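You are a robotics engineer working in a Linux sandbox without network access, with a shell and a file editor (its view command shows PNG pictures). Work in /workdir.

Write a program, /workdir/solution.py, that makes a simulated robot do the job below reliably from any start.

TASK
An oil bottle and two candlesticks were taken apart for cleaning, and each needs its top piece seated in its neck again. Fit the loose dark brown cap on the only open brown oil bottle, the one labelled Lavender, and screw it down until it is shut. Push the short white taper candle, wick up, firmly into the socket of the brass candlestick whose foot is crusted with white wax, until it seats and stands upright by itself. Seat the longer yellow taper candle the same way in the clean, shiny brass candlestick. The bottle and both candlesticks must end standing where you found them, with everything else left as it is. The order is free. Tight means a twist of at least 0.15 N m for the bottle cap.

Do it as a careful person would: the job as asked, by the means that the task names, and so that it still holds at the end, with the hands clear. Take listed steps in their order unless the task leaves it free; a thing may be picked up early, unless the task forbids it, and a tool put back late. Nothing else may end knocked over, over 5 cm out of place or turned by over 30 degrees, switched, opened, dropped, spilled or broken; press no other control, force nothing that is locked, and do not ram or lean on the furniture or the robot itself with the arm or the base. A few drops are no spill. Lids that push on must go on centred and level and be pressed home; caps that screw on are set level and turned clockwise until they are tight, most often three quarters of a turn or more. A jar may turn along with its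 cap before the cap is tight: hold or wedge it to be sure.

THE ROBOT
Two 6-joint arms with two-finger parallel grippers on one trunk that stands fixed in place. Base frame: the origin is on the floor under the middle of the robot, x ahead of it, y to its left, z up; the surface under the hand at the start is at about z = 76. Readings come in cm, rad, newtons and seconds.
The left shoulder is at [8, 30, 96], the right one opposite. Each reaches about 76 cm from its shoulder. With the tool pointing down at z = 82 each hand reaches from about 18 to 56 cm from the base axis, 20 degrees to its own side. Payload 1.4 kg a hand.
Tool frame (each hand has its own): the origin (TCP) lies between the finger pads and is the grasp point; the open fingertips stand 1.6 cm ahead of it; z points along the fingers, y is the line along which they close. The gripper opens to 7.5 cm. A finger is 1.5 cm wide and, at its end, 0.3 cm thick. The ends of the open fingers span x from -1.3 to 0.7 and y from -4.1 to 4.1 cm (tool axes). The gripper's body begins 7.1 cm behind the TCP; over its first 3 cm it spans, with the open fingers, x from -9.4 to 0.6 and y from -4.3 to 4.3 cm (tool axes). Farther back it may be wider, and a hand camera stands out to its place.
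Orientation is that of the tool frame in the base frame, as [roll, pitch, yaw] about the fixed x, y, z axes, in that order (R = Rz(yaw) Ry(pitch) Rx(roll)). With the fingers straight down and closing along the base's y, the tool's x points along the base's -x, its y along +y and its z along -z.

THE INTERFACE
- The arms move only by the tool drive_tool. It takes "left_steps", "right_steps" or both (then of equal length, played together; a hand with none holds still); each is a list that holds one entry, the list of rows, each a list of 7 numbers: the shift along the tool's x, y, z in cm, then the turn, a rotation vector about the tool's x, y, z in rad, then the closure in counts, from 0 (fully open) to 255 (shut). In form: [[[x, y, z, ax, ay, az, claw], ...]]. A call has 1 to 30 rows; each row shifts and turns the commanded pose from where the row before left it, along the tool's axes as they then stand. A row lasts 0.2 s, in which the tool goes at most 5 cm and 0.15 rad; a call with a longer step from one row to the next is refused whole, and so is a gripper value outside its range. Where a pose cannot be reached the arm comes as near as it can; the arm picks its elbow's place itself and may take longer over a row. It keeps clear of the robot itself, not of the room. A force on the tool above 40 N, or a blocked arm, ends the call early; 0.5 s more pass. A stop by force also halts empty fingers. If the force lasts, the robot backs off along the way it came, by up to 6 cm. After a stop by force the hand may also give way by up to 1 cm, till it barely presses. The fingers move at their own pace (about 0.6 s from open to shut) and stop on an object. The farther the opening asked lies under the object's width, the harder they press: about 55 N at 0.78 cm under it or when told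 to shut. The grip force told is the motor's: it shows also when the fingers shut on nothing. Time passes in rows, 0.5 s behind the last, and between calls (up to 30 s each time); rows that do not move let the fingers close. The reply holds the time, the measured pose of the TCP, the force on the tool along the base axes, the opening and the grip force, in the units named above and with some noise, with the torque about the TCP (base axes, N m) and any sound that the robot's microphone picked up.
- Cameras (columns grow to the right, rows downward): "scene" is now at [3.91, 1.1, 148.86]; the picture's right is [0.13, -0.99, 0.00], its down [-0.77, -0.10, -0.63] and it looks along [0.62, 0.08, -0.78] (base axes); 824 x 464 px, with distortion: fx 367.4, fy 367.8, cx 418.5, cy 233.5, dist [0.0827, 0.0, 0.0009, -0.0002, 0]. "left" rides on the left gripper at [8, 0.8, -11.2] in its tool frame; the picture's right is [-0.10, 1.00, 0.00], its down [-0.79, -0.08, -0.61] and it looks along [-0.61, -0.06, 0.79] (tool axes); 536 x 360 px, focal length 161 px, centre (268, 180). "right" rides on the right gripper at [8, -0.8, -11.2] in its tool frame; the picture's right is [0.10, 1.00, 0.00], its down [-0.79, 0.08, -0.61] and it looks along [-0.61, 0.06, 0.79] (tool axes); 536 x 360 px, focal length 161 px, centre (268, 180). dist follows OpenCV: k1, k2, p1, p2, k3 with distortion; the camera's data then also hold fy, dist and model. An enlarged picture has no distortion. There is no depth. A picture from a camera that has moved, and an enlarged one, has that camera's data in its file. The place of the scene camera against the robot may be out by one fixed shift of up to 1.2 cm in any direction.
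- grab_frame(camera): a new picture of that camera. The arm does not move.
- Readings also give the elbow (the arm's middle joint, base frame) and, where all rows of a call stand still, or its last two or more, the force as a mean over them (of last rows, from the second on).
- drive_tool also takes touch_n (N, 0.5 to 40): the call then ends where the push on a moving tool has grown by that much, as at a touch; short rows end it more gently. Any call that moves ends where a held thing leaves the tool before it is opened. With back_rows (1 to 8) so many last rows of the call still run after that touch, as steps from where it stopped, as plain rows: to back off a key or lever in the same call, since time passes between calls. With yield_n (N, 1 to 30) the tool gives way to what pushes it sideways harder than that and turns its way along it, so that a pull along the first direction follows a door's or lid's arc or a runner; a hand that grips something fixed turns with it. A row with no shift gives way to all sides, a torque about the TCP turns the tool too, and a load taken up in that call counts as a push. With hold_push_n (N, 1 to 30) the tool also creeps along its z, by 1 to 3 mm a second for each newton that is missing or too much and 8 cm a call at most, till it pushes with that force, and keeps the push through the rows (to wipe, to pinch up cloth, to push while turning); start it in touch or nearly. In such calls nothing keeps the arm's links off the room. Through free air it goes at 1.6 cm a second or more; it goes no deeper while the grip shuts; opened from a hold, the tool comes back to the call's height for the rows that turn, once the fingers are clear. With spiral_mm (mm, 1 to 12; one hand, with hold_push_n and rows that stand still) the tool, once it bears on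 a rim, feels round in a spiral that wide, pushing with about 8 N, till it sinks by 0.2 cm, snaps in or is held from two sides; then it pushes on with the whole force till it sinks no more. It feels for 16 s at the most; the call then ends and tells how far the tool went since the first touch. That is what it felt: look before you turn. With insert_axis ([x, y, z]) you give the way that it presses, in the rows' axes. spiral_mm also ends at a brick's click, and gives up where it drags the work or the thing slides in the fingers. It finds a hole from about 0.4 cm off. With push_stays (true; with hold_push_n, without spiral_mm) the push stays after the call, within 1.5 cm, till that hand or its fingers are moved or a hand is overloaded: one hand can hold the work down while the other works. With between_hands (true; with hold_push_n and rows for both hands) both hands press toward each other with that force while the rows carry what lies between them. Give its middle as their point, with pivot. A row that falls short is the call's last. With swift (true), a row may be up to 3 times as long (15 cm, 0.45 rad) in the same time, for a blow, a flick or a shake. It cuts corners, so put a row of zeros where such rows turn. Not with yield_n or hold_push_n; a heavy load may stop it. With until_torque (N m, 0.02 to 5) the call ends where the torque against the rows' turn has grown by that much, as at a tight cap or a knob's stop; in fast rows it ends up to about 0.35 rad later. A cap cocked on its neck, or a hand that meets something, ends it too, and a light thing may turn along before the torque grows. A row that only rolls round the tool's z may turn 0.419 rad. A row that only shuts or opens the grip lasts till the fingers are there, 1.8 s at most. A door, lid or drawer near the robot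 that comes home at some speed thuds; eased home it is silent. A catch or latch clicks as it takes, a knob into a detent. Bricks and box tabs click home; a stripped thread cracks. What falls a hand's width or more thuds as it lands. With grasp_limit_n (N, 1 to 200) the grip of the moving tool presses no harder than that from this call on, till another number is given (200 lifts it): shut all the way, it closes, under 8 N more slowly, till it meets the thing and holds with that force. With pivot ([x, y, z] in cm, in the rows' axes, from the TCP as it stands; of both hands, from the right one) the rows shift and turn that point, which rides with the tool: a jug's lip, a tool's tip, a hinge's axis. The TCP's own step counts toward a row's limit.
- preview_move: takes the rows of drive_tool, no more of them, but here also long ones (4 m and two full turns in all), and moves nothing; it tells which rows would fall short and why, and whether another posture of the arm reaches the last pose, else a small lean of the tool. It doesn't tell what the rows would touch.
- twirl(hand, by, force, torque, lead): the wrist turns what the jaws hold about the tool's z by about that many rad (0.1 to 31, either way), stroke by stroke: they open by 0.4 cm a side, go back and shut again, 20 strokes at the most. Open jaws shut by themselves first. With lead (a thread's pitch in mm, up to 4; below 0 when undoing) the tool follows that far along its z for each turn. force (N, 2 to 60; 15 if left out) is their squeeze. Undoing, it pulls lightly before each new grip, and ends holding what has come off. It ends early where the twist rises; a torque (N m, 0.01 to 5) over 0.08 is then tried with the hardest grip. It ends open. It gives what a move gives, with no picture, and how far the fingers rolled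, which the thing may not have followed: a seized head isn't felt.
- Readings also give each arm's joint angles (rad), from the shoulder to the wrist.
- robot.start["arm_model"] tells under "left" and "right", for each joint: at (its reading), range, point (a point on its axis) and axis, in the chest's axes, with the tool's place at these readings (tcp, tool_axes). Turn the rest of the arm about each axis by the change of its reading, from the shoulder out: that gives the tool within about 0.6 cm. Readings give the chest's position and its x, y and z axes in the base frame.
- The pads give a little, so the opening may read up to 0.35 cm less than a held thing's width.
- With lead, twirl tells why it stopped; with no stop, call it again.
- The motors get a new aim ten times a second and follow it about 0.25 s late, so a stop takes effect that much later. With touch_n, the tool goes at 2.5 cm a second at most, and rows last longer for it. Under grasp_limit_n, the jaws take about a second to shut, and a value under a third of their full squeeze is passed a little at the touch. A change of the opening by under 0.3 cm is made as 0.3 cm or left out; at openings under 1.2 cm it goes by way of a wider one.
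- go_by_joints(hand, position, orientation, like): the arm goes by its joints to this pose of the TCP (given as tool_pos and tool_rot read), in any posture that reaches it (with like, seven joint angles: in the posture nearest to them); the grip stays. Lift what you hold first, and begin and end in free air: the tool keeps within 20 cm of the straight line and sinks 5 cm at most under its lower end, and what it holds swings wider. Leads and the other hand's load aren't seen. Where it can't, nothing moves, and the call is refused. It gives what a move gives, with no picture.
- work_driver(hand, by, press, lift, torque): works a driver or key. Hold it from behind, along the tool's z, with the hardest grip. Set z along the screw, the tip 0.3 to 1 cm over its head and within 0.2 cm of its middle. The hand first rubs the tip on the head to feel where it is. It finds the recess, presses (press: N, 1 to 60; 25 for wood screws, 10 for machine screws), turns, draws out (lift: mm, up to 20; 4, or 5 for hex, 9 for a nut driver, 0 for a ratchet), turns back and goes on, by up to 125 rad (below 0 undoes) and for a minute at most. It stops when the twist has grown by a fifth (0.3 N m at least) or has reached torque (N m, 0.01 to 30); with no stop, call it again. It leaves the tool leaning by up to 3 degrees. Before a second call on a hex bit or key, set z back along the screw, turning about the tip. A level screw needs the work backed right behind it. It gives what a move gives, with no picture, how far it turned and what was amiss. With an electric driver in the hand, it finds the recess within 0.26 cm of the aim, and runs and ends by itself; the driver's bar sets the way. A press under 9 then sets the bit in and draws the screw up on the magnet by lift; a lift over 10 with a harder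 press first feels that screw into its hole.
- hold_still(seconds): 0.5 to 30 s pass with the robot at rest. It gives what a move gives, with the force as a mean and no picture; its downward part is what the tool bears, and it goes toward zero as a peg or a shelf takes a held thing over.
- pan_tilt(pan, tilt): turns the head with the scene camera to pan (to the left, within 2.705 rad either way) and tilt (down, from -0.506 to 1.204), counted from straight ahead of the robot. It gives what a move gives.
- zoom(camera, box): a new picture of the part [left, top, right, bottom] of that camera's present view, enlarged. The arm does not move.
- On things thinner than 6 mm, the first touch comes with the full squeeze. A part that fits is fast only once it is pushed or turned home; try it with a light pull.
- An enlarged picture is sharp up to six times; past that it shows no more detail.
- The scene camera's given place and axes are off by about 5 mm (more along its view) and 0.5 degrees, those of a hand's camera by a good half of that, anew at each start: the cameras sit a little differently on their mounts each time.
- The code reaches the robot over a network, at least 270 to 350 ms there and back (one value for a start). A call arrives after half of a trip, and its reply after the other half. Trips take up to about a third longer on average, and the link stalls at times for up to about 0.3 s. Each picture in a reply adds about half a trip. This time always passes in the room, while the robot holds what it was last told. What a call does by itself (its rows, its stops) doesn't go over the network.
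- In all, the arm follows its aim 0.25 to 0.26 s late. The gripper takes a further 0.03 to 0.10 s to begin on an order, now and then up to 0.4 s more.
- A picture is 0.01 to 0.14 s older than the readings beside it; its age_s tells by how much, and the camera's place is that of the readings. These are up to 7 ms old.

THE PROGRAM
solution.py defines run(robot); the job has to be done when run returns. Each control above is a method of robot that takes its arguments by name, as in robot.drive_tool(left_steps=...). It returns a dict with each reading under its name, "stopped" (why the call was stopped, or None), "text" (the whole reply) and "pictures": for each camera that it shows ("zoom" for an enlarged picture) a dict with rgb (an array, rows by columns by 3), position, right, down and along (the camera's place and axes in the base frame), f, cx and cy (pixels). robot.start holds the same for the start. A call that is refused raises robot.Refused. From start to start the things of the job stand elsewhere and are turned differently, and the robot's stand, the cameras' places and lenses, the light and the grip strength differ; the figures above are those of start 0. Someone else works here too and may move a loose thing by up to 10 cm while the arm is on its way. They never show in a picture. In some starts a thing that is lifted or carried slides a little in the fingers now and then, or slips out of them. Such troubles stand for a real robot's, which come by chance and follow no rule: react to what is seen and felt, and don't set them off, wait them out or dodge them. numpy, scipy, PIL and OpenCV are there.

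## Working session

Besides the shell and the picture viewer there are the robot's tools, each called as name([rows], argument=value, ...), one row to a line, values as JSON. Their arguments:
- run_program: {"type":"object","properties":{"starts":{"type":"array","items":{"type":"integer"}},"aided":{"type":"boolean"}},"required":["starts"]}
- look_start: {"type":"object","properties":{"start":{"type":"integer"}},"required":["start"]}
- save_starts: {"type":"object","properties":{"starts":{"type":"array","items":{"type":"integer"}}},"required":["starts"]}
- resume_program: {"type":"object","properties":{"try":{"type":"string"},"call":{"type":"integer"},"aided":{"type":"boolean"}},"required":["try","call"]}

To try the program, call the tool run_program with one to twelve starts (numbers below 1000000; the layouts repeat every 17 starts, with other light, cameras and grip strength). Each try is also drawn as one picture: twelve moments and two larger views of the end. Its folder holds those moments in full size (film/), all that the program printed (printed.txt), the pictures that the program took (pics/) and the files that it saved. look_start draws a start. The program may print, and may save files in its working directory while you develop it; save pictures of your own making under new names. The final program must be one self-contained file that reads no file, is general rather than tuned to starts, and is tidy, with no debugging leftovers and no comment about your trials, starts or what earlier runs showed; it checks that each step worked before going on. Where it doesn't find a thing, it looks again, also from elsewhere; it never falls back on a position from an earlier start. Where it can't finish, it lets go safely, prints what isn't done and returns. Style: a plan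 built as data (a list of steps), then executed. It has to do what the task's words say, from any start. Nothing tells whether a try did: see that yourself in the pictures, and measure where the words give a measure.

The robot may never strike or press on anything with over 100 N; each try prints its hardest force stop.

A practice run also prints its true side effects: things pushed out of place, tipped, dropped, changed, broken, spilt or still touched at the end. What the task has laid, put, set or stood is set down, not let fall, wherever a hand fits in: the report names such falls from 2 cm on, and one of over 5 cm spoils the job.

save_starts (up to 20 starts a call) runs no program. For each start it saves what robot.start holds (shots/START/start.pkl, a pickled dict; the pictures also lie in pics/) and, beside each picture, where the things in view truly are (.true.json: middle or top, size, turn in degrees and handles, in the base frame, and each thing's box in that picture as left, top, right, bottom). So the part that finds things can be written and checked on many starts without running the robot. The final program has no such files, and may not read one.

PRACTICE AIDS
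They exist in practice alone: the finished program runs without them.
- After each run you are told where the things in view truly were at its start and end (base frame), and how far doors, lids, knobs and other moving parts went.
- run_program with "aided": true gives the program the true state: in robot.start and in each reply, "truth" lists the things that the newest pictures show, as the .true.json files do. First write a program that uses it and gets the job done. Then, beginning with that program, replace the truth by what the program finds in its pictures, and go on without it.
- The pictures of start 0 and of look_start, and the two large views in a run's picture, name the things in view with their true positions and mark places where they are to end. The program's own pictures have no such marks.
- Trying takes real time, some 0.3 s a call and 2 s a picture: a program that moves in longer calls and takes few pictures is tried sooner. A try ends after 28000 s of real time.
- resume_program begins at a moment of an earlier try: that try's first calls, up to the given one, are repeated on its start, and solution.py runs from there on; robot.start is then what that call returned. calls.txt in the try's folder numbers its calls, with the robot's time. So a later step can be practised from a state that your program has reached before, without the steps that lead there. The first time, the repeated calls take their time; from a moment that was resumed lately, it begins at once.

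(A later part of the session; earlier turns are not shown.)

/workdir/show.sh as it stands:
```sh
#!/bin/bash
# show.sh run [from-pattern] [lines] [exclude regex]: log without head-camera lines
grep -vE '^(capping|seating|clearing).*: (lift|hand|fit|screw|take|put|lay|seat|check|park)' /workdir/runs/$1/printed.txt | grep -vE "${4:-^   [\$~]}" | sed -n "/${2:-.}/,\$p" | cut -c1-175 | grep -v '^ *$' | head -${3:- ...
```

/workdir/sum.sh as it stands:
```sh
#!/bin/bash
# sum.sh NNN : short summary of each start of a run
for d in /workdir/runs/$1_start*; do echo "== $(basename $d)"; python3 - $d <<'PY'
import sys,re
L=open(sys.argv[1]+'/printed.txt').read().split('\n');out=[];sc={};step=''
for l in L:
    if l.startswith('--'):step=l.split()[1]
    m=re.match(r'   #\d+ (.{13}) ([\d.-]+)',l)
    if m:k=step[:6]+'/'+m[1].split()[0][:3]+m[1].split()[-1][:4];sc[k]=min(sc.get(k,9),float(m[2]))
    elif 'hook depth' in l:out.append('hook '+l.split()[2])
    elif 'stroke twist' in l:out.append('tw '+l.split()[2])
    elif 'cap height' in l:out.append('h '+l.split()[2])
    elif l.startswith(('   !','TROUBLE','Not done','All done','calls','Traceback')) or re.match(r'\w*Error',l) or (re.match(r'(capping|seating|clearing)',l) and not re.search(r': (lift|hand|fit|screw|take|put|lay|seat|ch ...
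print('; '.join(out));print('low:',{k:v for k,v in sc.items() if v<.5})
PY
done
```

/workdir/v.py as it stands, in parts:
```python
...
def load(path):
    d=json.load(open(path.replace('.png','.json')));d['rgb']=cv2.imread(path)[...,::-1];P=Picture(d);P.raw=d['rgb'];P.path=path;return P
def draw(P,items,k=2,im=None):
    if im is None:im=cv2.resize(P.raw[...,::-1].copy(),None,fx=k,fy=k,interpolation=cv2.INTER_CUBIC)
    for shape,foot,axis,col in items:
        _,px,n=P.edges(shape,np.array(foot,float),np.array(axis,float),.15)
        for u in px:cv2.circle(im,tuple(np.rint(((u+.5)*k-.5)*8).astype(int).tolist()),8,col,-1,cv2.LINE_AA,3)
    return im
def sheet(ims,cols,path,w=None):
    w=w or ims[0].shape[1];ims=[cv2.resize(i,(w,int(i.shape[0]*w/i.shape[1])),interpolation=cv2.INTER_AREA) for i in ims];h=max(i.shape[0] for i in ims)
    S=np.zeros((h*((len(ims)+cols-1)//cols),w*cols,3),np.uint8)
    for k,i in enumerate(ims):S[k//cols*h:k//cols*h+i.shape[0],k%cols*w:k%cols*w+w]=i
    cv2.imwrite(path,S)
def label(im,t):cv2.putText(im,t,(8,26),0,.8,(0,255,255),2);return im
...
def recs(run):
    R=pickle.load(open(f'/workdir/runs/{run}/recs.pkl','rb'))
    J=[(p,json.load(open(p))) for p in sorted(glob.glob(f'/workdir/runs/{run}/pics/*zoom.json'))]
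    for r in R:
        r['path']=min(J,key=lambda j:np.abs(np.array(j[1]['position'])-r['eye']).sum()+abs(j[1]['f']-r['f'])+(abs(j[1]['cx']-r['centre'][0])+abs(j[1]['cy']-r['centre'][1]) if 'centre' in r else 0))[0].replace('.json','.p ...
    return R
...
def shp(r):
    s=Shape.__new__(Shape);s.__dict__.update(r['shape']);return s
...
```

run_program(starts=[11,12,13,14,15,16,22,100], aided=true)

```text
start 11: the program ran to its end; ended at 407 s after 220 calls; force stops 0; side effects: none; picture: runs/031_start11/film.png
truly, at the start (base frame, cm): lavender oil bottle middle [45.8, 2.7, 80.0], turned 159.0 degrees; white taper candle middle [45.7, 25.0, 77.0], turned -90.0 degrees; waxy candlestick socket top [61.0, 17.0, 89.6], turned -89.0 degrees; yellow taper candle middle [43.5, -26.0, 77.0], turned -90.0 degrees; brass candlestick socket top [61.0, -18.0, 89.6], turned -97.0 degrees; bottle cap middle [44.0, 8.0, 77.1], turned -90.0 degrees; brass candlestick middle [61.0, -18.0, 83.9], turned -90.0 degrees; waxy candlestick middle [61.0, 17.0, 83.9], turned -90.0 degrees; shelter card middle [66.4, 41.1, 76.2], its own corners [[59.0, 45.5, 76.1], [59.6, 35.8, 76.1], [73.8, 36.7, 76.1], [73.2, 46.4, 76.1]], 100% lying open; purple stone middle [67.5, 41.0, 77.0], turned 145.0 degrees; trust card middle [67.0, -42.6, 76.9], its own corners [[59.8, -37.9, 76.8], [60.0, -47.5, 76.8], [74.2, -47.3, 76.9], [74.0, -37.6, 76.9]], 100% lying open; renewal card middle [66.9, 54.9, 76.2], its own corners [[60.2, 60.3, 76.1], [59.5, 50.6, 76.1], [73.6, 49.5, 76.1], [74.4, 59.2, 76.1]], 100% lying open; marbled begin card middle [66.4, -4.1, 76.1], its own corners [[60.5, 2.1, 76.0], [58.4, -7.4, 76.0], [72.3, -10.4, 76.0], [74.3, -0.9, 76.1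]], 100% lying open; pink stone middle [68.0, 55.0, 77.0], turned -74.0 degrees; marbled listen card middle [67.5, -56.5, 76.1], its own corners [[59.9, -52.4, 76.0], [60.9, -62.1, 76.0], [75.1, -60.6, 76.0], [74.1, -50.9, 76.0]], 100% lying open; marbled breathe card middle [69.4, -2.7, 76.0], its own corners [[61.7, 1.1, 76.0], [63.1, -8.5, 76.0], [77.1, -6.5, 76.0], [75.7, 3.1, 76.0]], 100% lying open
truly, at the end (base frame, cm): lavender oil bottle middle [45.3, 2.6, 80.0], turned 157.0 degrees; white taper candle middle [61.0, 17.0, 93.8], turned 70.0 degrees; waxy candlestick socket top [61.0, 17.0, 89.6], turned -89.0 degrees; yellow taper candle middle [61.1, -18.0, 96.1], turned 80.0 degrees; brass candlestick socket top [61.0, -18.0, 89.6], turned -97.0 degrees
                                                                                                                                                                                                                                                                                                                                                                                                                                                                                                                                                                                                                                                                                                                                                                                                                                                                                                                                                                                                                                                                                                                                                                                                                                                                                                                                                                                                                                                                                                                                                                                                                                                                           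                                                                                                                                                                                                                                                                                                                                                                                                                                                                                                                                                                                                                                                                                                                                                                                                                                                                                                                       .

start 12: the program ran to its end; ended at 452 s after 225 calls; force stops 0; side effects: none; picture: runs/031_start12/film.png
truly, at the start (base frame, cm): lavender oil bottle middle [45.3, 10.9, 80.0], turned -37.0 degrees; white taper candle middle [45.7, 35.0, 77.0], turned -90.0 degrees; waxy candlestick socket top [61.0, 27.0, 89.6], turned -89.0 degrees; yellow taper candle middle [43.5, -16.0, 77.0], turned -90.0 degrees; brass candlestick socket top [61.0, -8.0, 89.6], turned -97.0 degrees; bottle cap middle [44.0, 18.0, 77.1], turned -90.0 degrees; waxy candlestick middle [61.0, 27.0, 83.9], turned -90.0 degrees; trust card middle [67.0, -32.6, 76.9], its own corners [[59.8, -27.9, 76.8], [60.0, -37.5, 76.8], [74.2, -37.3, 76.9], [74.0, -27.6, 76.9]], 100% lying open; moss card middle [67.0, -32.5, 76.8], its own corners [[59.8, -27.8, 76.8], [60.0, -37.5, 76.8], [74.2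, -37.2, 76.8], [74.0, -27.5, 76.8]], 100% lying open; ember card middle [66.9, -32.5, 76.5], its own corners [[59.8, -27.7, 76.4], [59.9, -37.4, 76.4], [74.1, -37.2, 76.5], [74.0, -27.5, 76.4]], 100% lying open; frost card middle [67.0, -32.5, 76.3], its own corners [[59.8, -27.7, 76.2], [60.0, -37.4, 76.2], [74.2, -37.2, 76.2], [74.0, -27.5, 76.2]], 100% lying open; brass candlestick middle [61.0, -8.0, 83.9], turned -90.0 degrees; marbled listen card middle [67.5, -46.5, 76.1], its own corners [[59.9, -42.4, 76.0], [60.9, -52.1, 76.0], [75.1, -50.6, 76.0], [74.1, -40.9, 76.0]], 100% lying open; shelter card middle [66.4, 51.1, 76.2], its own corners [[59.0, 55.5, 76.1], [59.6, 45.8, 76.1], [73.8, 46.7, 76.1], [73.2, 56.4, 76.1]], 100% lying open; purple stone middle [67.5, 51.0, 77.0], turned 145.0 degrees; marbled begin card middle [66.4, 5.9, 76.1], its own corners [[60.5, 12.1, 76.0], [58.4, 2.6, 76.0], [72.3, -0.4, 76.0], [74.3, 9.1, 76.1]], 100% lying open
truly, at the end (base frame, cm): lavender oil bottle middle [44.6, 11.2, 80.0], turned -43.0 degrees; white taper candle middle [61.0, 27.0, 93.8], turned 81.0 degrees; waxy candlestick socket top [61.0, 27.0, 89.6], turned -88.0 degrees; yellow taper candle middle [60.8, -8.0, 96.1], turned -99.0 degrees; brass candlestick socket top [60.8, -8.0, 89.6], turned -97.0 degrees
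                                                                                                                                                                                                                                                                                                                                                                                                                                                                                                                                                                                                                                                                                                                                                                                                                                                                                                                                                                                                                                                                                                                                                                                                                                                                                                                                                                                                                                                                                                                                                                                                                                                                                                                                                                                                                                                                                                                                                                                                                                                                                                                                                                                                                                                                                                                                                                                                                                                                                                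                                                                                                  .

start 13: the program ran to its end; ended at 401 s after 205 calls; force stops 0; side effects: none; picture: runs/031_start13/film.png
truly, at the start (base frame, cm): lavender oil bottle middle [49.4, 7.1, 80.0], turned -166.0 degrees; white taper candle middle [45.7, 30.0, 77.0], turned -90.0 degrees; waxy candlestick socket top [61.0, 22.0, 89.6], turned -89.0 degrees; yellow taper candle middle [43.5, -21.0, 77.0], turned -90.0 degrees; brass candlestick socket top [61.0, -13.0, 89.6], turned -97.0 degrees; bottle cap middle [44.0, 13.0, 77.1], turned -90.0 degrees; waxy candlestick middle [61.0, 22.0, 83.9], turned -90.0 degrees; brass candlestick middle [61.0, -13.0, 83.9], turned -90.0 degrees; trust card middle [67.0, -37.6, 76.9], its own corners [[59.8, -32.9, 76.8], [60.0, -42.5, 76.8], [74.2, -42.3, 76.9], [74.0, -32.6, 76.9]], 100% lying open; shelter card middle [66.4, 46.1, 76.2], its own corners [[59.0, 50.5, 76.1], [59.6, 40.8, 76.1], [73.8, 41.7, 76.1], [73.2, 51.4, 76.1]], 100% lying open; marbled listen card middle [67.5, -51.5, 76.1], its own corners [[59.9, -47.4, 76.0], [60.9, -57.1, 76.0], [75.1, -55.6, 76.0], [74.1, -45.9, 76.0]], 100% lying open; marbled begin card middle [66.4, 0.9, 76.1], its own corners [[60.5, 7.1, 76.0], [58.4, -2.4, 76.0], [72.3, -5.4, 76.0], [74.3, 4.1, 76.1]], 100% lying open; marbled breathe card middle [69.4, 2.3, 76.0], its own corners [[61.7, 6.1, 76.0], [63.1, -3.5, 76.0], [77.1, -1.5, 76.0], [75.7, 8.1, 76.0]], 100% lying open; renewal card middle [66.9, 59.9, 76.2], its own corners [[60.2, 65.3, 76.1], [59.5, 55.6, 76.1], [73.6, 54.5, 76.1], [74.4, 64.2, 76.1]], 100% lying open; lighter trigger middle [80.4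, -33.4, 76.9], slid to -0.0 (shut 0.0, open 0.9); pink stone middle [68.0, 60.0, 77.0], turned -74.0 degrees
truly, at the end (base frame, cm): lavender oil bottle middle [49.0, 7.3, 80.0], turned -173.0 degrees; white taper candle middle [61.1, 22.0, 93.8], turned 28.0 degrees; waxy candlestick socket top [61.0, 22.0, 89.6], turned -88.0 degrees; yellow taper candle middle [61.3, -12.9, 96.1], turned 115.0 degrees; brass candlestick socket top [61.2, -12.9, 89.6], turned -97.0 degrees
truly, parts that move: lighter trigger slides from 0 (shut) to 9 (open) mm: -0 at the start, -0 to -0 on the way, -0 at the end
                                                                                                                                                                                                                                                                                                                                                                                                                                                                                                                                                                                                                                                                                                                                                                                                                                                                                                                                                                                                                                                                                                                                                                                                                                                                                                                                                                                                                                                                                                                                                                                                                                                                                                                                                                                                                                                  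                                                                                                                                                                                                                                                                                                                                                                                                                                                                                                                                                                                                                                                                                                                                                .

start 14: the program ran to its end; ended at 427 s after 209 calls; force stops 0; side effects: none; picture: runs/031_start14/film.png
truly, at the start (base frame, cm): lavender oil bottle middle [47.6, -4.9, 80.0], turned -12.0 degrees; white taper candle middle [45.7, 25.0, 77.0], turned -90.0 degrees; waxy candlestick socket top [61.0, 17.0, 89.6], turned -89.0 degrees; yellow taper candle middle [43.5, -26.0, 77.0], turned -90.0 degrees; brass candlestick socket top [61.0, -18.0, 89.6], turned -97.0 degrees; bottle cap middle [44.0, 8.0, 77.1], turned -90.0 degrees; brass candlestick middle [61.0, -18.0, 83.9], turned -90.0 degrees; waxy candlestick middle [61.0, 17.0, 83.9], turned -90.0 degrees; shelter card middle [66.4, 41.1, 76.2], its own corners [[59.0, 45.5, 76.1], [59.6, 35.8, 76.1], [73.8, 36.7, 76.1], [73.2, 46.4, 76.1]], 100% lying open; purple stone middle [67.5, 41.0, 77.0], turned 145.0 degrees; trust card middle [67.0, -42.6, 76.9], its own corners [[59.8, -37.9, 76.8], [60.0, -47.5, 76.8], [74.2, -47.3, 76.9], [74.0, -37.6, 76.9]],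 100% lying open; renewal card middle [66.9, 54.9, 76.2], its own corners [[60.2, 60.3, 76.1], [59.5, 50.6, 76.1], [73.6, 49.5, 76.1], [74.4, 59.2, 76.1]], 100% lying open; marbled begin card middle [66.4, -4.1, 76.1], its own corners [[60.5, 2.1, 76.0], [58.4, -7.4, 76.0], [72.3, -10.4, 76.0], [74.3, -0.9, 76.1]], 100% lying open; pink stone middle [68.0, 55.0, 77.0], turned -74.0 degrees; marbled listen card middle [67.5, -56.5, 76.1], its own corners [[59.9, -52.4, 76.0], [60.9, -62.1, 76.0], [75.1, -60.6, 76.0], [74.1, -50.9, 76.0]], 100% lying open; marbled breathe card middle [69.4, -2.7, 76.0], its own corners [[61.7, 1.1, 76.0], [63.1, -8.5, 76.0], [77.1, -6.5, 76.0], [75.7, 3.1, 76.0]], 100% lying open
truly, at the end (base frame, cm): lavender oil bottle middle [47.1, -4.6, 80.0], turned -15.0 degrees; white taper candle middle [61.1, 17.0, 93.8], turned 76.0 degrees; waxy candlestick socket top [61.0, 17.0, 89.6], turned -88.0 degrees; yellow taper candle middle [61.0, -18.0, 96.1], turned 129.0 degrees; brass candlestick socket top [61.0, -18.0, 89.6], turned -97.0 degrees
                                                                                                                                                                                                                                                                                                                                                                                                                                                                                                                                                                                                                                                                                                                                                                                                                                                                                                                                                                                                                                                                                                                                                                                                                                                                                                                                                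                                                                                                                                                                                                                                                                                                                                                                                                                                                                                                                                                                                                                                                                                                                                                                                                                                                                                                                                                                                                                                                                                                                                                                                                                                                  .

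start 15: the program ran to its end; ended at 443 s after 227 calls; force stops 0; side effects: none; picture: runs/031_start15/film.png
truly, at the start (base frame, cm): lavender oil bottle middle [51.7, -3.5, 80.0], turned -14.0 degrees; white taper candle middle [45.7, 25.0, 77.0], turned -90.0 degrees; waxy candlestick socket top [61.0, 17.0, 89.6], turned -89.0 degrees; yellow taper candle middle [43.5, -26.0, 77.0], turned -90.0 degrees; brass candlestick socket top [61.0, -18.0, 89.6], turned -97.0 degrees; bottle cap middle [44.0, 8.0, 77.1], turned -90.0 degrees; brass candlestick middle [61.0, -18.0, 83.9], turned -90.0 degrees; waxy candlestick middle [61.0, 17.0, 83.9], turned -90.0 degrees; shelter card middle [66.4, 41.1, 76.2], its own corners [[59.0, 45.5, 76.1], [59.6, 35.8, 76.1], [73.8, 36.7, 76.1], [73.2, 46.4, 76.1]], 100% lying open; trust card middle [67.0, -42.6, 76.9], its own corners [[59.8, -37.9, 76.8], [60.0, -47.5, 76.8], [74.2, -47.3, 76.9], [74.0, -37.6, 76.9]], 100% lying open; purple stone middle [67.5, 41.0, 77.0], turned 145.0 degrees; renewal card middle [66.9, 54.9, 76.2], its own corners [[60.2, 60.3, 76.1], [59.5, 50.6, 76.1], [73.6, 49.5, 76.1], [74.4, 59.2, 76.1]], 100% lying open; marbled begin card middle [66.4, -4.1, 76.1], its own corners [[60.5, 2.1, 76.0], [58.4, -7.4, 76.0], [72.3, -10.4, 76.0], [74.3, -0.9, 76.1]], 100% lying open; pink stone middle [68.0, 55.0, 77.0], turned -74.0 degrees; marbled listen card middle [67.5, -56.5, 76.1], its own corners [[59.9, -52.4, 76.0], [60.9, -62.1, 76.0], [75.1, -60.6, 76.0], [74.1, -50.9, 76.0]], 100% lying open; marbled breathe card middle [69.4, -2.7, 76.0], its own corners [[61.7, 1.1, 76.0], [63.1, -8.5, 76.0], [77.1, -6.5, 76.0], [75.7, 3.1, 76.0]], 100% lying open
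truly, at the end (base frame, cm): lavender oil bottle middle [51.2, -3.1, 80.0], turned -13.0 degrees; white taper candle middle [61.0, 17.0, 93.8], turned 67.0 degrees; waxy candlestick socket top [61.0, 17.0, 89.6], turned -89.0 degrees; yellow taper candle middle [61.0, -18.0, 96.1], turned 139.0 degrees; brass candlestick socket top [61.0, -18.0, 89.6], turned -97.0 degrees
                                                                                                                                                                                                                                                                                                                                                                                                                                                                                                                                                                                                                                                                                                                                                                                                                                                                                                                                                                                                                                                                                                                                                                                                                                                                                                                                                                                                                                                                                                                                                                                                                                                                                                                                                                                                                                                                                                                                                                                                                                                                                                 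                                                                                                                                                                                                                                                                                                                                                                                                                                                                                                 .

start 16: the program ran to its end; ended at 527 s after 272 calls; force stops 0; side effects: none; picture: runs/031_start16/film.png
truly, at the start (base frame, cm): lavender oil bottle middle [51.3, 4.9, 80.0], turned 105.0 degrees; white taper candle middle [45.7, 35.0, 77.0], turned -90.0 degrees; waxy candlestick socket top [61.0, 27.0, 89.6], turned -89.0 degrees; yellow taper candle middle [43.5, -16.0, 77.0], turned -90.0 degrees; brass candlestick socket top [61.0, -8.0, 89.6], turned -97.0 degrees; bottle cap middle [44.0, 18.0, 77.1], turned -90.0 degrees; waxy candlestick middle [61.0, 27.0, 83.9], turned -90.0 degrees; trust card middle [67.0, -32.6, 76.9], its own corners [[59.8, -27.9, 76.8], [60.0, -37.5, 76.8], [74.2, -37.3, 76.9], [74.0, -27.6, 76.9]], 100% lying open; moss card middle [67.0, -32.5, 76.8], its own corners [[59.8, -27.8, 76.8], [60.0, -37.5, 76.8], [74.2, -37.2, 76.8], [74.0, -27.5, 76.8]], 100% lying open; brass candlestick middle [61.0, -8.0, 83.9], turned -90.0 degrees; marbled listen card middle [67.5, -46.5, 76.1], its own corners [[59.9, -42.4, 76.0], [60.9, -52.1, 76.0], [75.1, -50.6, 76.0], [74.1, -40.9, 76.0]], 100% lying open; shelter card middle [66.4, 51.1, 76.2], its own corners [[59.0, 55.5, 76.1], [59.6, 45.8, 76.1], [73.8, 46.7, 76.1],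 [73.2, 56.4, 76.1]], 100% lying open; marbled begin card middle [66.4, 5.9, 76.1], its own corners [[60.5, 12.1, 76.0], [58.4, 2.6, 76.0], [72.3, -0.4, 76.0], [74.3, 9.1, 76.1]], 100% lying open; marbled breathe card middle [69.4, 7.3, 76.0], its own corners [[61.7, 11.1, 76.0], [63.1, 1.5, 76.0], [77.1, 3.5, 76.0], [75.7, 13.1, 76.0]], 100% lying open; lighter trigger middle [80.4, -28.4, 76.9], slid to -0.0 (shut 0.0, open 0.9); hive card middle [79.6, 18.1, 76.8], its own corners [[71.4, 20.7, 77.1], [74.2, 11.5, 76.3], [87.8, 15.6, 76.4], [85.0, 24.8, 77.1]], 100% lying open
truly, at the end (base frame, cm): lavender oil bottle middle [51.1, 5.0, 80.0], turned 107.0 degrees; white taper candle middle [60.9, 27.0, 93.8], turned 93.0 degrees; waxy candlestick socket top [61.0, 27.0, 89.6], turned -88.0 degrees; yellow taper candle middle [35.3, -21.1, 77.0], turned -175.0 degrees; brass candlestick socket top [61.0, -8.0, 89.6], turned -97.0 degrees
truly, parts that move: lighter trigger slides from 0 (shut) to 9 (open) mm: -0 at the start, -0 to -0 on the way, -0 at the end
                                                                                                                                                                                                                                                                                                                                                                                                                                                                                                                                                                                                                                                                                                                                                                                                                                                                                                                                                                                                                                                                                                                                                                                                                                                                                                                                                      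                                                                                                                                                                                                                                                                                                                                                                                                                                                                                                                                                                                                                                                                                                                                                                                                                                                                                                                                                                                                                                                                                                                                                                                                                                            .

start 22: the program ran to its end; ended at 425 s after 221 calls; force stops 0; side effects: none; picture: runs/031_start22/film.png
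truly, at the start (base frame, cm): lavender oil bottle middle [47.8, 1.0, 80.0], turned -134.0 degrees; white taper candle middle [45.7, 25.0, 77.0], turned -90.0 degrees; waxy candlestick socket top [61.0, 17.0, 89.6], turned -89.0 degrees; yellow taper candle middle [43.5, -26.0, 77.0], turned -90.0 degrees; brass candlestick socket top [61.0, -18.0, 89.6], turned -97.0 degrees; bottle cap middle [44.0, 8.0, 77.1], turned -90.0 degrees; brass candlestick middle [61.0, -18.0, 83.9], turned -90.0 degrees; waxy candlestick middle [61.0, 17.0, 83.9], turned -90.0 degrees; shelter card middle [66.4, 41.1, 76.2], its own corners [[59.0, 45.5, 76.1], [59.6, 35.8, 76.1], [73.8, 36.7, 76.1], [73.2, 46.4, 76.1]], 100% lying open; purple stone middle [67.5, 41.0, 77.0], turned 145.0 degrees; trust card middle [67.0, -42.6, 76.9], its own corners [[59.8, -37.9, 76.8], [60.0, -47.5, 76.8], [74.2, -47.3, 76.9], [74.0, -37.6, 76.9]], 100% lying open; renewal card middle [66.9, 54.9, 76.2], its own corners [[60.2, 60.3, 76.1], [59.5, 50.6, 76.1], [73.6, 49.5, 76.1], [74.4, 59.2, 76.1]], 100% lying open; marbled begin card middle [66.4, -4.1, 76.1], its own corners [[60.5, 2.1, 76.0], [58.4, -7.4, 76.0], [72.3, -10.4, 76.0], [74.3, -0.9, 76.1]], 100% lying open; pink stone middle [68.0, 55.0, 77.0], turned -74.0 degrees; marbled listen card middle [67.5, -56.5, 76.1], its own corners [[59.9, -52.4, 76.0], [60.9, -62.1, 76.0], [75.1, -60.6, 76.0], [74.1, -50.9, 76.0]], 100% lying open; marbled breathe card middle [69.4, -2.7, 76.0], its own corners [[61.7, 1.1, 76.0], [63.1, -8.5, 76.0], [77.1, -6.5, 76.0], [75.7, 3.1, 76.0]], 100% lying open
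truly, at the end (base frame, cm): lavender oil bottle middle [47.3, 1.3, 80.0], turned -135.0 degrees; white taper candle middle [61.1, 17.0, 93.8], turned 70.0 degrees; waxy candlestick socket top [61.0, 17.0, 89.6], turned -89.0 degrees; yellow taper candle middle [61.0, -18.0, 96.1], turned -2.0 degrees; brass candlestick socket top [61.0, -18.0, 89.6], turned -97.0 degrees
                                                                                                                                                                                                                                                                                                                                                                                                                                                                                                                                                                                                                                                                                                                                                                                                                                                                                                                                                                                                                                                                                                                                                                                                                                                                                                                                                                                                                                                                                                                                                                                                                                                                                                                                                                                                                                                                                                                                                                                                                                                                                                  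                                                                                                                                                                                                                                                                                                                                                                                                                                                                                                .

start 100: the program ran to its end; ended at 471 s after 247 calls; force stops 0; side effects: none; picture: runs/031_start100/film.png
truly, at the start (base frame, cm): lavender oil bottle middle [51.7, -3.5, 80.0], turned -14.0 degrees; white taper candle middle [45.7, 25.0, 77.0], turned -90.0 degrees; waxy candlestick socket top [61.0, 17.0, 89.6], turned -89.0 degrees; yellow taper candle middle [43.5, -26.0, 77.0], turned -90.0 degrees; brass candlestick socket top [61.0, -18.0, 89.6], turned -97.0 degrees; bottle cap middle [44.0, 8.0, 77.1], turned -90.0 degrees; brass candlestick middle [61.0, -18.0, 83.9], turned -90.0 degrees; waxy candlestick middle [61.0, 17.0, 83.9], turned -90.0 degrees; shelter card middle [66.4, 41.1, 76.2], its own corners [[59.0, 45.5, 76.1], [59.6, 35.8, 76.1], [73.8, 36.7, 76.1], [73.2, 46.4, 76.1]], 100% lying open; trust card middle [67.0, -42.6, 76.9], its own corners [[59.8, -37.9, 76.8], [60.0, -47.5, 76.8], [74.2, -47.3, 76.9], [74.0, -37.6, 76.9]], 100% lying open; purple stone middle [67.5, 41.0, 77.0], turned 145.0 degrees; renewal card middle [66.9, 54.9, 76.2], its own corners [[60.2, 60.3, 76.1], [59.5, 50.6, 76.1], [73.6, 49.5, 76.1], [74.4, 59.2, 76.1]], 100% lying open; marbled begin card middle [66.4, -4.1, 76.1], its own corners [[60.5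, 2.1, 76.0], [58.4, -7.4, 76.0], [72.3, -10.4, 76.0], [74.3, -0.9, 76.1]], 100% lying open; pink stone middle [68.0, 55.0, 77.0], turned -74.0 degrees; marbled listen card middle [67.5, -56.5, 76.1], its own corners [[59.9, -52.4, 76.0], [60.9, -62.1, 76.0], [75.1, -60.6, 76.0], [74.1, -50.9, 76.0]], 100% lying open; marbled breathe card middle [69.4, -2.7, 76.0], its own corners [[61.7, 1.1, 76.0], [63.1, -8.5, 76.0], [77.1, -6.5, 76.0], [75.7, 3.1, 76.0]], 100% lying open
truly, at the end (base frame, cm): lavender oil bottle middle [50.7, -3.2, 80.0], turned -5.0 degrees; white taper candle middle [61.1, 17.0, 93.8], turned 82.0 degrees; waxy candlestick socket top [61.0, 17.0, 89.6], turned -88.0 degrees; yellow taper candle middle [60.9, -18.0, 96.1], turned 110.0 degrees; brass candlestick socket top [60.9, -18.0, 89.6], turned -97.0 degrees
                                                                                                                                                                                                                                                                                                                                                                                                                                                                                                                                                                                                                                                                                                                                                                                                                                                                                                                                                                                                                                                                                                                                                                                                                                                                                                                                                                                                                                                                                                                                                                                                  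                                                                                                                                                                                                                                                                                                                                                                                                                                                                                                                                                                                                                                                                                                                                                                                                                                                                                                                                                                                                .
```

```bash
cd /workdir && ./sum.sh 031
```

```text
== 031_start100
<search> ! 19 stopped in row 6 (left hand): the held thing left the tool; the commanded pose is now the measured one []; <search> capping the oil bottle: the left arm was stopped: stopped in row 6 (left hand): the held thing left the tool; ; <search> ! 39 stopped in row 6 (left hand): the held thing left the tool; the commanded pose is now the measured one []; <search> capping the oil bottle: the left arm was stopped: stopped in row 6 (left hand): the held thing left the tool; ; hook 1.31; h 6.85; tw 0.01; tw 0.04; tw 0.39; h 6.52; h 6.55; hook 1.28; hook 0.93; <check_candle> All done.; <check_candle> calls 247 pics 70
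low: {'lift_c/yelcand': 0.45}
== 031_start11
hook 1.21; h 6.81; tw 0.03; tw 0.05; tw 0.37; h 6.49; <take_back> capping the oil bottle: the right arm does not reach [31.1  8.8 88.7]; <put_back> capping the oil bottle: the oil bottle is not seen where it was; h 6.53; hook 1.01; <turn_candle> seating the yellow candle: the yellow candle is not seen where it was; <lift_candle> seating the yellow candle: the yellow candle is not seen where it was; hook 1.39; <check_candle> All done.; <check_candle> calls 220 pics 60
low: {'fit_ca/capcap': 0.43, 'put_ba/oilbott': 0.39, 'turn_c/yelcand': 0.12, 'lift_c/yelcand': 0.4, 'seat_c/yelcand': 0.49}
== 031_start12
hook 1.41; h 6.88; tw 0.05; tw 0.04; tw 0.58; h 6.52; h 6.56; hook 1.07; <seat_candle> ! 189 stopped in row 18 (right hand): the held thing left the tool; the commanded pose is now the measured one; <seat_candle> seating the yellow candle: the right arm was stopped: stopped in row 18 (right hand): the held thing left the ; hook 0.92; <check_candle> All done.; <check_candle> calls 225 pics 56
low: {'lift_c/yelcand': 0.44, 'seat_c/yelcand': 0.48}
== 031_start13
hook 1.07; h 7.10; tw 0.07; tw 0.02; tw 0.35; h 6.51; <take_back> capping the oil bottle: the right arm does not reach [29.6  9.5 89.1]; h 6.54; <turn_candle> seating the white candle: the white candle is not seen where it was; hook 1.37; hook 1.28; <check_candle> All done.; <check_candle> calls 205 pics 56
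low: {'turn_c/whicand': -0.01, 'lift_c/yelcand': 0.46}
== 031_start14
hook 1.21; h 6.88; tw 0.05; tw 0.05; tw 0.48; h 6.53; <take_back> capping the oil bottle: the right arm does not reach [32.2  9.3 87.4]; h 6.56; hook 1.35; hook 1.21; <check_candle> All done.; <check_candle> calls 209 pics 50
low: {'fit_ca/capcap': 0.44, 'lift_c/yelcand': 0.48}
== 031_start15
hook 0.11; hook 0.21; hook 1.16; h 6.89; tw 0.03; tw 0.03; tw 0.48; h 6.56; h 6.53; hook 1.04; hook 1.19; <check_candle> All done.; <check_candle> calls 227 pics 54
low: {'lift_c/yelcand': 0.4}
== 031_start16
hook -0.64; hook -0.56; hook -0.41; hook 0.71; h 6.94; tw 0.03; tw 0.05; tw 0.62; h 6.48; <take_back> capping the oil bottle: the right arm does not reach [31.   8.  89.5]; h 6.45; hook 0.83; <turn_candle> seating the yellow candle: the yellow candle is not seen where it was; <lift_candle> seating the yellow candle: the yellow candle is not seen where it was; <lift_candle> seating the yellow candle: the yellow candle is not seen where it was; <lift_candle> seating the yellow candle: the yellow candle is not seen where it was; <lift_candle> seating the yellow candle: the yellow candle is not seen where it was; <lift_candle> Not done: seating the yellow candle; <lift_candle> calls 272 pics 74
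low: {'turn_c/yelcand': 0.01, 'lift_c/yelcand': 0.37}
== 031_start22
hook 1.42; h 6.82; tw 0.02; tw 0.04; tw 0.50; h 6.49; h 6.56; hook 1.33; <turn_candle> seating the yellow candle: the yellow candle is not seen where it was; hook 1.25; <check_candle> All done.; <check_candle> calls 221 pics 57
low: {'turn_c/yelcand': -0.01, 'lift_c/yelcand': 0.43}
```

```bash
cd /workdir && ./show.sh 031_start100 lift_bottle 42 '^XXX' | cut -c1-170; echo; ./show.sh 031_start12 'seat_candle call 18' 40 '^XXX'
```

```text
-- lift_bottle call 0 t 0.0
-- search call 4 t 7.0
   $6 waxy candlest 0.73 mid [61.07 16.82 83.9 ] moved [-0.06 -0.06  0.  ] lean [-0.  -0.1] turned 0.0 | 
   $7 waxy candlest 0.67 mid [ 61.06 -18.09  83.9 ] moved [-0.09 -0.05 -0.  ] lean [ 0. -0.] turned 0.1 | 
   $8 oil bottle    0.65 mid [51.72 -3.65 80.  ] moved [-0.08 -0.03  0.  ] lean [ 0.2 -0. ] turned 0.2 | [51.7, -3.5, 80.0] y-14 t0
   $9 cap           0.68 mid [44.13  7.83 77.1 ] moved [-0.06 -0.03 -0.  ] lean [-0.  0.] turned 0.0 | [44.0, 8.0, 77.1] y-90 t0
   $10 white candle  0.60 mid [45.96 24.83 77.05] moved [-0.04 -0.03  0.  ] lean [2.2 0.1] turned 2.4 | [45.7, 25.0, 77.0] y-90 t91
   $10 white candle  0.77 mid [45.72 24.8  77.05] moved [-0.28 -0.06  0.  ] lean [-179.6   -0.1] turned 0.5 | [45.7, 25.0, 77.0] y-90 t91
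   $11 yellow candle 0.75 mid [ 43.42 -26.08  77.05] moved [-0.03  0.02  0.  ] lean [-1.4  0. ] turned 1.5 | [43.5, -26.0, 77.0] y-90 t91
   $11 yellow candle 0.87 mid [ 43.57 -26.08  77.05] moved [0.13 0.02 0.  ] lean [-179.9   -0.2] turned 0.2 | [43.5, -26.0, 77.0] y-90 t91
   #14 oil bottle    0.77 mid [51.74 -3.79 80.47] moved [ 0.02 -0.14  0.47] lean [0.3 0.8] turned 0.8 | [51.7, -3.5, 80.0] y-14 t0
   #16 oil bottle    0.75 mid [51.85 -3.76 80.36] moved [ 0.11  0.03 -0.12] lean [0.3 1.2] turned 0.4 | [51.7, -3.5, 80.0] y-14 t0
   grip left [51.89 -3.58 84.71] 1.8
   ! 19 stopped in row 6 (left hand): the held thing left the tool; the commanded pose is now the measured one []
capping the oil bottle: the left arm was stopped: stopped in row 6 (left hand): the held thing left the tool; the commanded pose is now the measured one
-- lift_bottle call 21 t 46.6
   $25 cap           0.68 mid [44.13  7.82 77.1 ] moved [-0. -0. -0.] lean [0. 0.] turned 0.0 | [44.0, 8.0, 77.1] y-90 t0
   $26 white candle  0.76 mid [45.71 24.8  77.05] moved [-0. -0.  0.] lean [-179.6   -0.1] turned 0.1 | [45.7, 25.0, 77.0] y-90 t91
   $27 yellow candle 0.88 mid [ 43.57 -26.07  77.05] moved [0. 0. 0.] lean [-179.9   -0.2] turned 0.2 | [43.5, -26.0, 77.0] y-90 t91
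   $28 waxy candlest 0.72 mid [61.07 16.82 83.9 ] moved [-0.01  0.    0.  ] lean [-0.  -0.1] turned 0.1 | [61.0, 17.0, 83.9] y-90 t0
   $29 shiny candles 0.67 mid [ 61.06 -18.09  83.9 ] moved [ 0. -0.  0.] lean [0. 0.] turned 0.1 | [61.0, -18.0, 83.9] y-90 t0
-- search call 29 t 53.8
   $31 oil bottle    0.61 mid [51.47 -3.78 80.  ] moved [-0.08 -0.03  0.  ] lean [0.2 0. ] turned 0.2 | [51.4, -3.6, 80.0] y-11 t0
   #34 oil bottle    0.75 mid [51.49 -3.95 80.47] moved [ 0.02 -0.17  0.47] lean [0.5 0.8] turned 0.8 | [51.4, -3.6, 80.0] y-11 t0
   #36 oil bottle    0.76 mid [51.6  -3.9  80.32] moved [ 0.11  0.06 -0.15] lean [0.3 1.2] turned 0.5 | [51.4, -3.6, 80.0] y-11 t0
   grip left [51.58 -3.9  84.38] 1.8
   ! 39 stopped in row 6 (left hand): the held thing left the tool; the commanded pose is now the measured one []
capping the oil bottle: the left arm was stopped: stopped in row 6 (left hand): the held thing left the tool; the commanded pose is now the measured one
-- lift_bottle call 41 t 80.3
   $45 cap           0.69 mid [44.13  7.83 77.1 ] moved [-0.    0.01 -0.  ] lean [0. 0.] turned 0.0 | [44.0, 8.0, 77.1] y-90 t0
   $46 white candle  0.76 mid [45.71 24.8  77.05] moved [ 0. -0.  0.] lean [-179.6   -0.1] turned 0.1 | [45.7, 25.0, 77.0] y-90 t91
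   $47 yellow candle 0.88 mid [ 43.57 -26.07  77.05] moved [-0. -0.  0.] lean [-179.9   -0.2] turned 0.2 | [43.5, -26.0, 77.0] y-90 t91
   $48 waxy candlest 0.74 mid [61.07 16.82 83.9 ] moved [0. 0. 0.] lean [-0.  -0.1] turned 0.1 | [61.0, 17.0, 83.9] y-90 t0
   $49 shiny candles 0.68 mid [ 61.06 -18.09  83.9 ] moved [-0. -0.  0.] lean [0. 0.] turned 0.1 | [61.0, -18.0, 83.9] y-90 t0
-- search call 49 t 87.5
   $51 oil bottle    0.63 mid [51.19 -3.94 80.  ] moved [-0.09 -0.02  0.  ] lean [0.2 0. ] turned 0.2 | [51.2, -3.8, 80.0] y-12 t0
   #54 oil bottle    0.77 mid [51.2  -4.08 80.46] moved [ 0.01 -0.14  0.46] lean [0.4 0.8] turned 0.8 | [51.2, -3.8, 80.0] y-12 t0
   #56 oil bottle    0.75 mid [51.35 -4.   80.35] moved [ 0.15  0.08 -0.11] lean [0.2 1.1] turned 0.4 | [51.2, -3.8, 80.0] y-12 t0
   grip left [51.58 -4.01 84.21] 1.8
-- hand_over call 59 t 109.5
   #64 oil bottle    0.58 mid [36.9  16.82 87.84] moved [ 1.65  0.36 -3.05] lean [4.3 0.6] turned 4.1 | [34.9, 16.7, 90.8] y0 t1
   #66 oil bottle    0.68 mid [36.96 17.05 88.56] moved [0.09 0.2  0.72] lean [5.3 1.8] turned 1.5 | [34.9, 16.7, 90.8] y0 t1

-- seat_candle call 188 t 371.6
   ! 189 stopped in row 18 (right hand): the held thing left the tool; the commanded pose is now the measured one []
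seating the yellow candle: the right arm was stopped: stopped in row 18 (right hand): the held thing left the tool; the commanded pose is now the measured one
   $195 shiny candles 0.64 mid [60.11 -7.76 83.9 ] moved [0. 0. 0.] lean [-0.1  0. ] turned 0.1 | [61.0, -8.0, 83.9] y-90 t0
-- search call 195 t 385.9
   $197 yellow candle 0.55 mid [ 39.61 -18.85  77.05] moved [-0.   -0.01 -0.  ] lean [113.4   0.1] turned 2.6 | [40.9, -19.2, 77.0] y-155 t91
   $197 yellow candle 0.65 mid [ 39.61 -18.94  77.05] moved [ 0.  -0.1  0. ] lean [-65.5   0. ] turned 1.5 | [40.9, -19.2, 77.0] y-155 t91
-- lift_candle call 197 t 385.9
   #200 yellow candle 0.75 mid [ 41.09 -19.04  76.75] moved [ 1.48 -0.1  -0.3 ] lean [-68.6  -2.3] turned 3.9 | [40.9, -19.2, 77.0] y-155 t91
   #202 yellow candle 0.46 mid [ 41.3  -19.12  76.8 ] moved [ 0.2  -0.08  0.05] lean [-68.5  -2.1] turned 0.3 | [40.9, -19.2, 77.0] y-155 t91
   grip right [ 40.26 -17.62  78.15] 1.85
-- seat_candle call 205 t 409.1
   #208 yellow candle 0.48 mid [60.67 -8.33 98.61] moved [-0.1  -0.37 -0.72] lean [12.4  5.4] turned 0.3 | [60.1, -8.0, 99.1] y-97 t15
   #208 shiny candles 0.59 mid [60.96 -7.57 83.96] moved [0.85 0.19 0.06] lean [ 2.7 -2.6] turned 3.9 | [61.0, -8.0, 83.9] y-90 t0
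   #210 yellow candle 0.73 mid [62.25 -8.16 98.57] moved [0.15 0.04 0.41] lean [14.7  1.6] turned 0.2 | [61.5, -7.9, 98.6] y-97 t15
   #210 shiny candles 0.60 mid [60.94 -7.53 84.03] moved [-0.01  0.04  0.07] lean [ 3.1 -2.6] turned 0.4 | [61.0, -8.0, 83.9] y-90 t0
   ~contact right [60.93 -8.25 97.39] off [0.19 0.39 0.65] [61.8, -7.6, 98.5] y-97 t14 [61.0, -8.0, 83.9] y-90 t0
   ~contact right [61.57 -8.03 96.52] off [-0.17  0.18  0.01] [62.4, -7.4, 97.7] y-97 t15 [61.0, -8.0, 83.9] y-90 t0
   ~contact right [60.83 -8.66 96.23] off [ 0.19 -0.03  0.19] [61.3, -7.9, 97.5] y-99 t3 [61.0, -8.0, 83.9] y-90 t0
   ~contact right [60.72 -8.71 95.99] off [0.38 0.02 0.34] [61.2, -7.9, 97.3] y-99 t2 [61.0, -8.0, 83.9] y-90 t0
   hook depth 0.92 [61.2, -7.9, 97.3] y-99 t2 [61.0, -8.0, 83.9] y-90 t0
   ~contact right [60.55 -8.37 95.03] off [0.18 0.26 0.48] [61.1, -7.9, 96.5] y-99 t1 [61.0, -8.0, 83.9] y-90 t0
   pressed [60.46 -8.43 94.74] [61.0, -7.9, 96.1] y-99 t2 [60.8, -8.0, 83.9] y-90 t0
-- check_candle call 221 t 444.2
   $225 shiny candles 0.52 mid [59.9 -7.8 83.9] moved [-1.04 -0.27 -0.  ] lean [-0.1 -0. ] turned 0.1 | [60.8, -8.0, 83.9] y-90 t0
   $225 yellow candle 0.57 mid [59.88 -7.81 96.32] moved [-0.01 -0.01  0.22] lean [-0.2 -0.3] turned 0.4 | [60.8, -8.0, 96.1] y-99 t0
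All done.
calls 225 pics 56
.                                                                                                                                                                              
```

```bash
cd /workdir && grep -n "lift_candle" runs/031_start16/printed.txt | head; python3 - <<'EOF'
from v import *
ims=[]
for run in ['031_start16','031_start15','031_start11','031_start22']:
    R=[r for r in recs(run) if r['step']=='lift_candle' and r['name']=='yellow candle' and r['eye'][2]<135]
    print(run,[(r['n'],round(r['out'][0],2)) for r in R])
    for r in R[:2] if run!='031_start16' else R[:3]:
        P=load(r['path']);im=draw(P,[(shp(r),r['out'][1],r['out'][2],(0,255,0))]);ims.append(label(im,f"{run[-2:]} #{r['n']} {r['out'][0]:.2f}"))
sheet(ims[:9],3,'view/a.png',500)
EOF
```

```text
133:-- lift_candle call 168 t 320.5
173:-- lift_candle call 225 t 437.6
180:-- lift_candle call 238 t 462.0
187:-- lift_candle call 250 t 482.8
194:-- lift_candle call 262 t 503.9
031_start16 [(229, np.float64(0.7)), (231, np.float64(0.39)), (241, np.float64(0.71)), (243, np.float64(0.38)), (253, np.float64(0.7)), (255, np.float64(0.38)), (265, np.float64(0.7)), (267, np.float64(0.37))]
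031_start15 [(202, np.float64(0.75)), (204, np.float64(0.4))]
031_start11 [(183, np.float64(0.75)), (185, np.float64(0.4)), (195, np.float64(0.75)), (197, np.float64(0.4))]
031_start22 [(196, np.float64(0.77)), (198, np.float64(0.43))]
```

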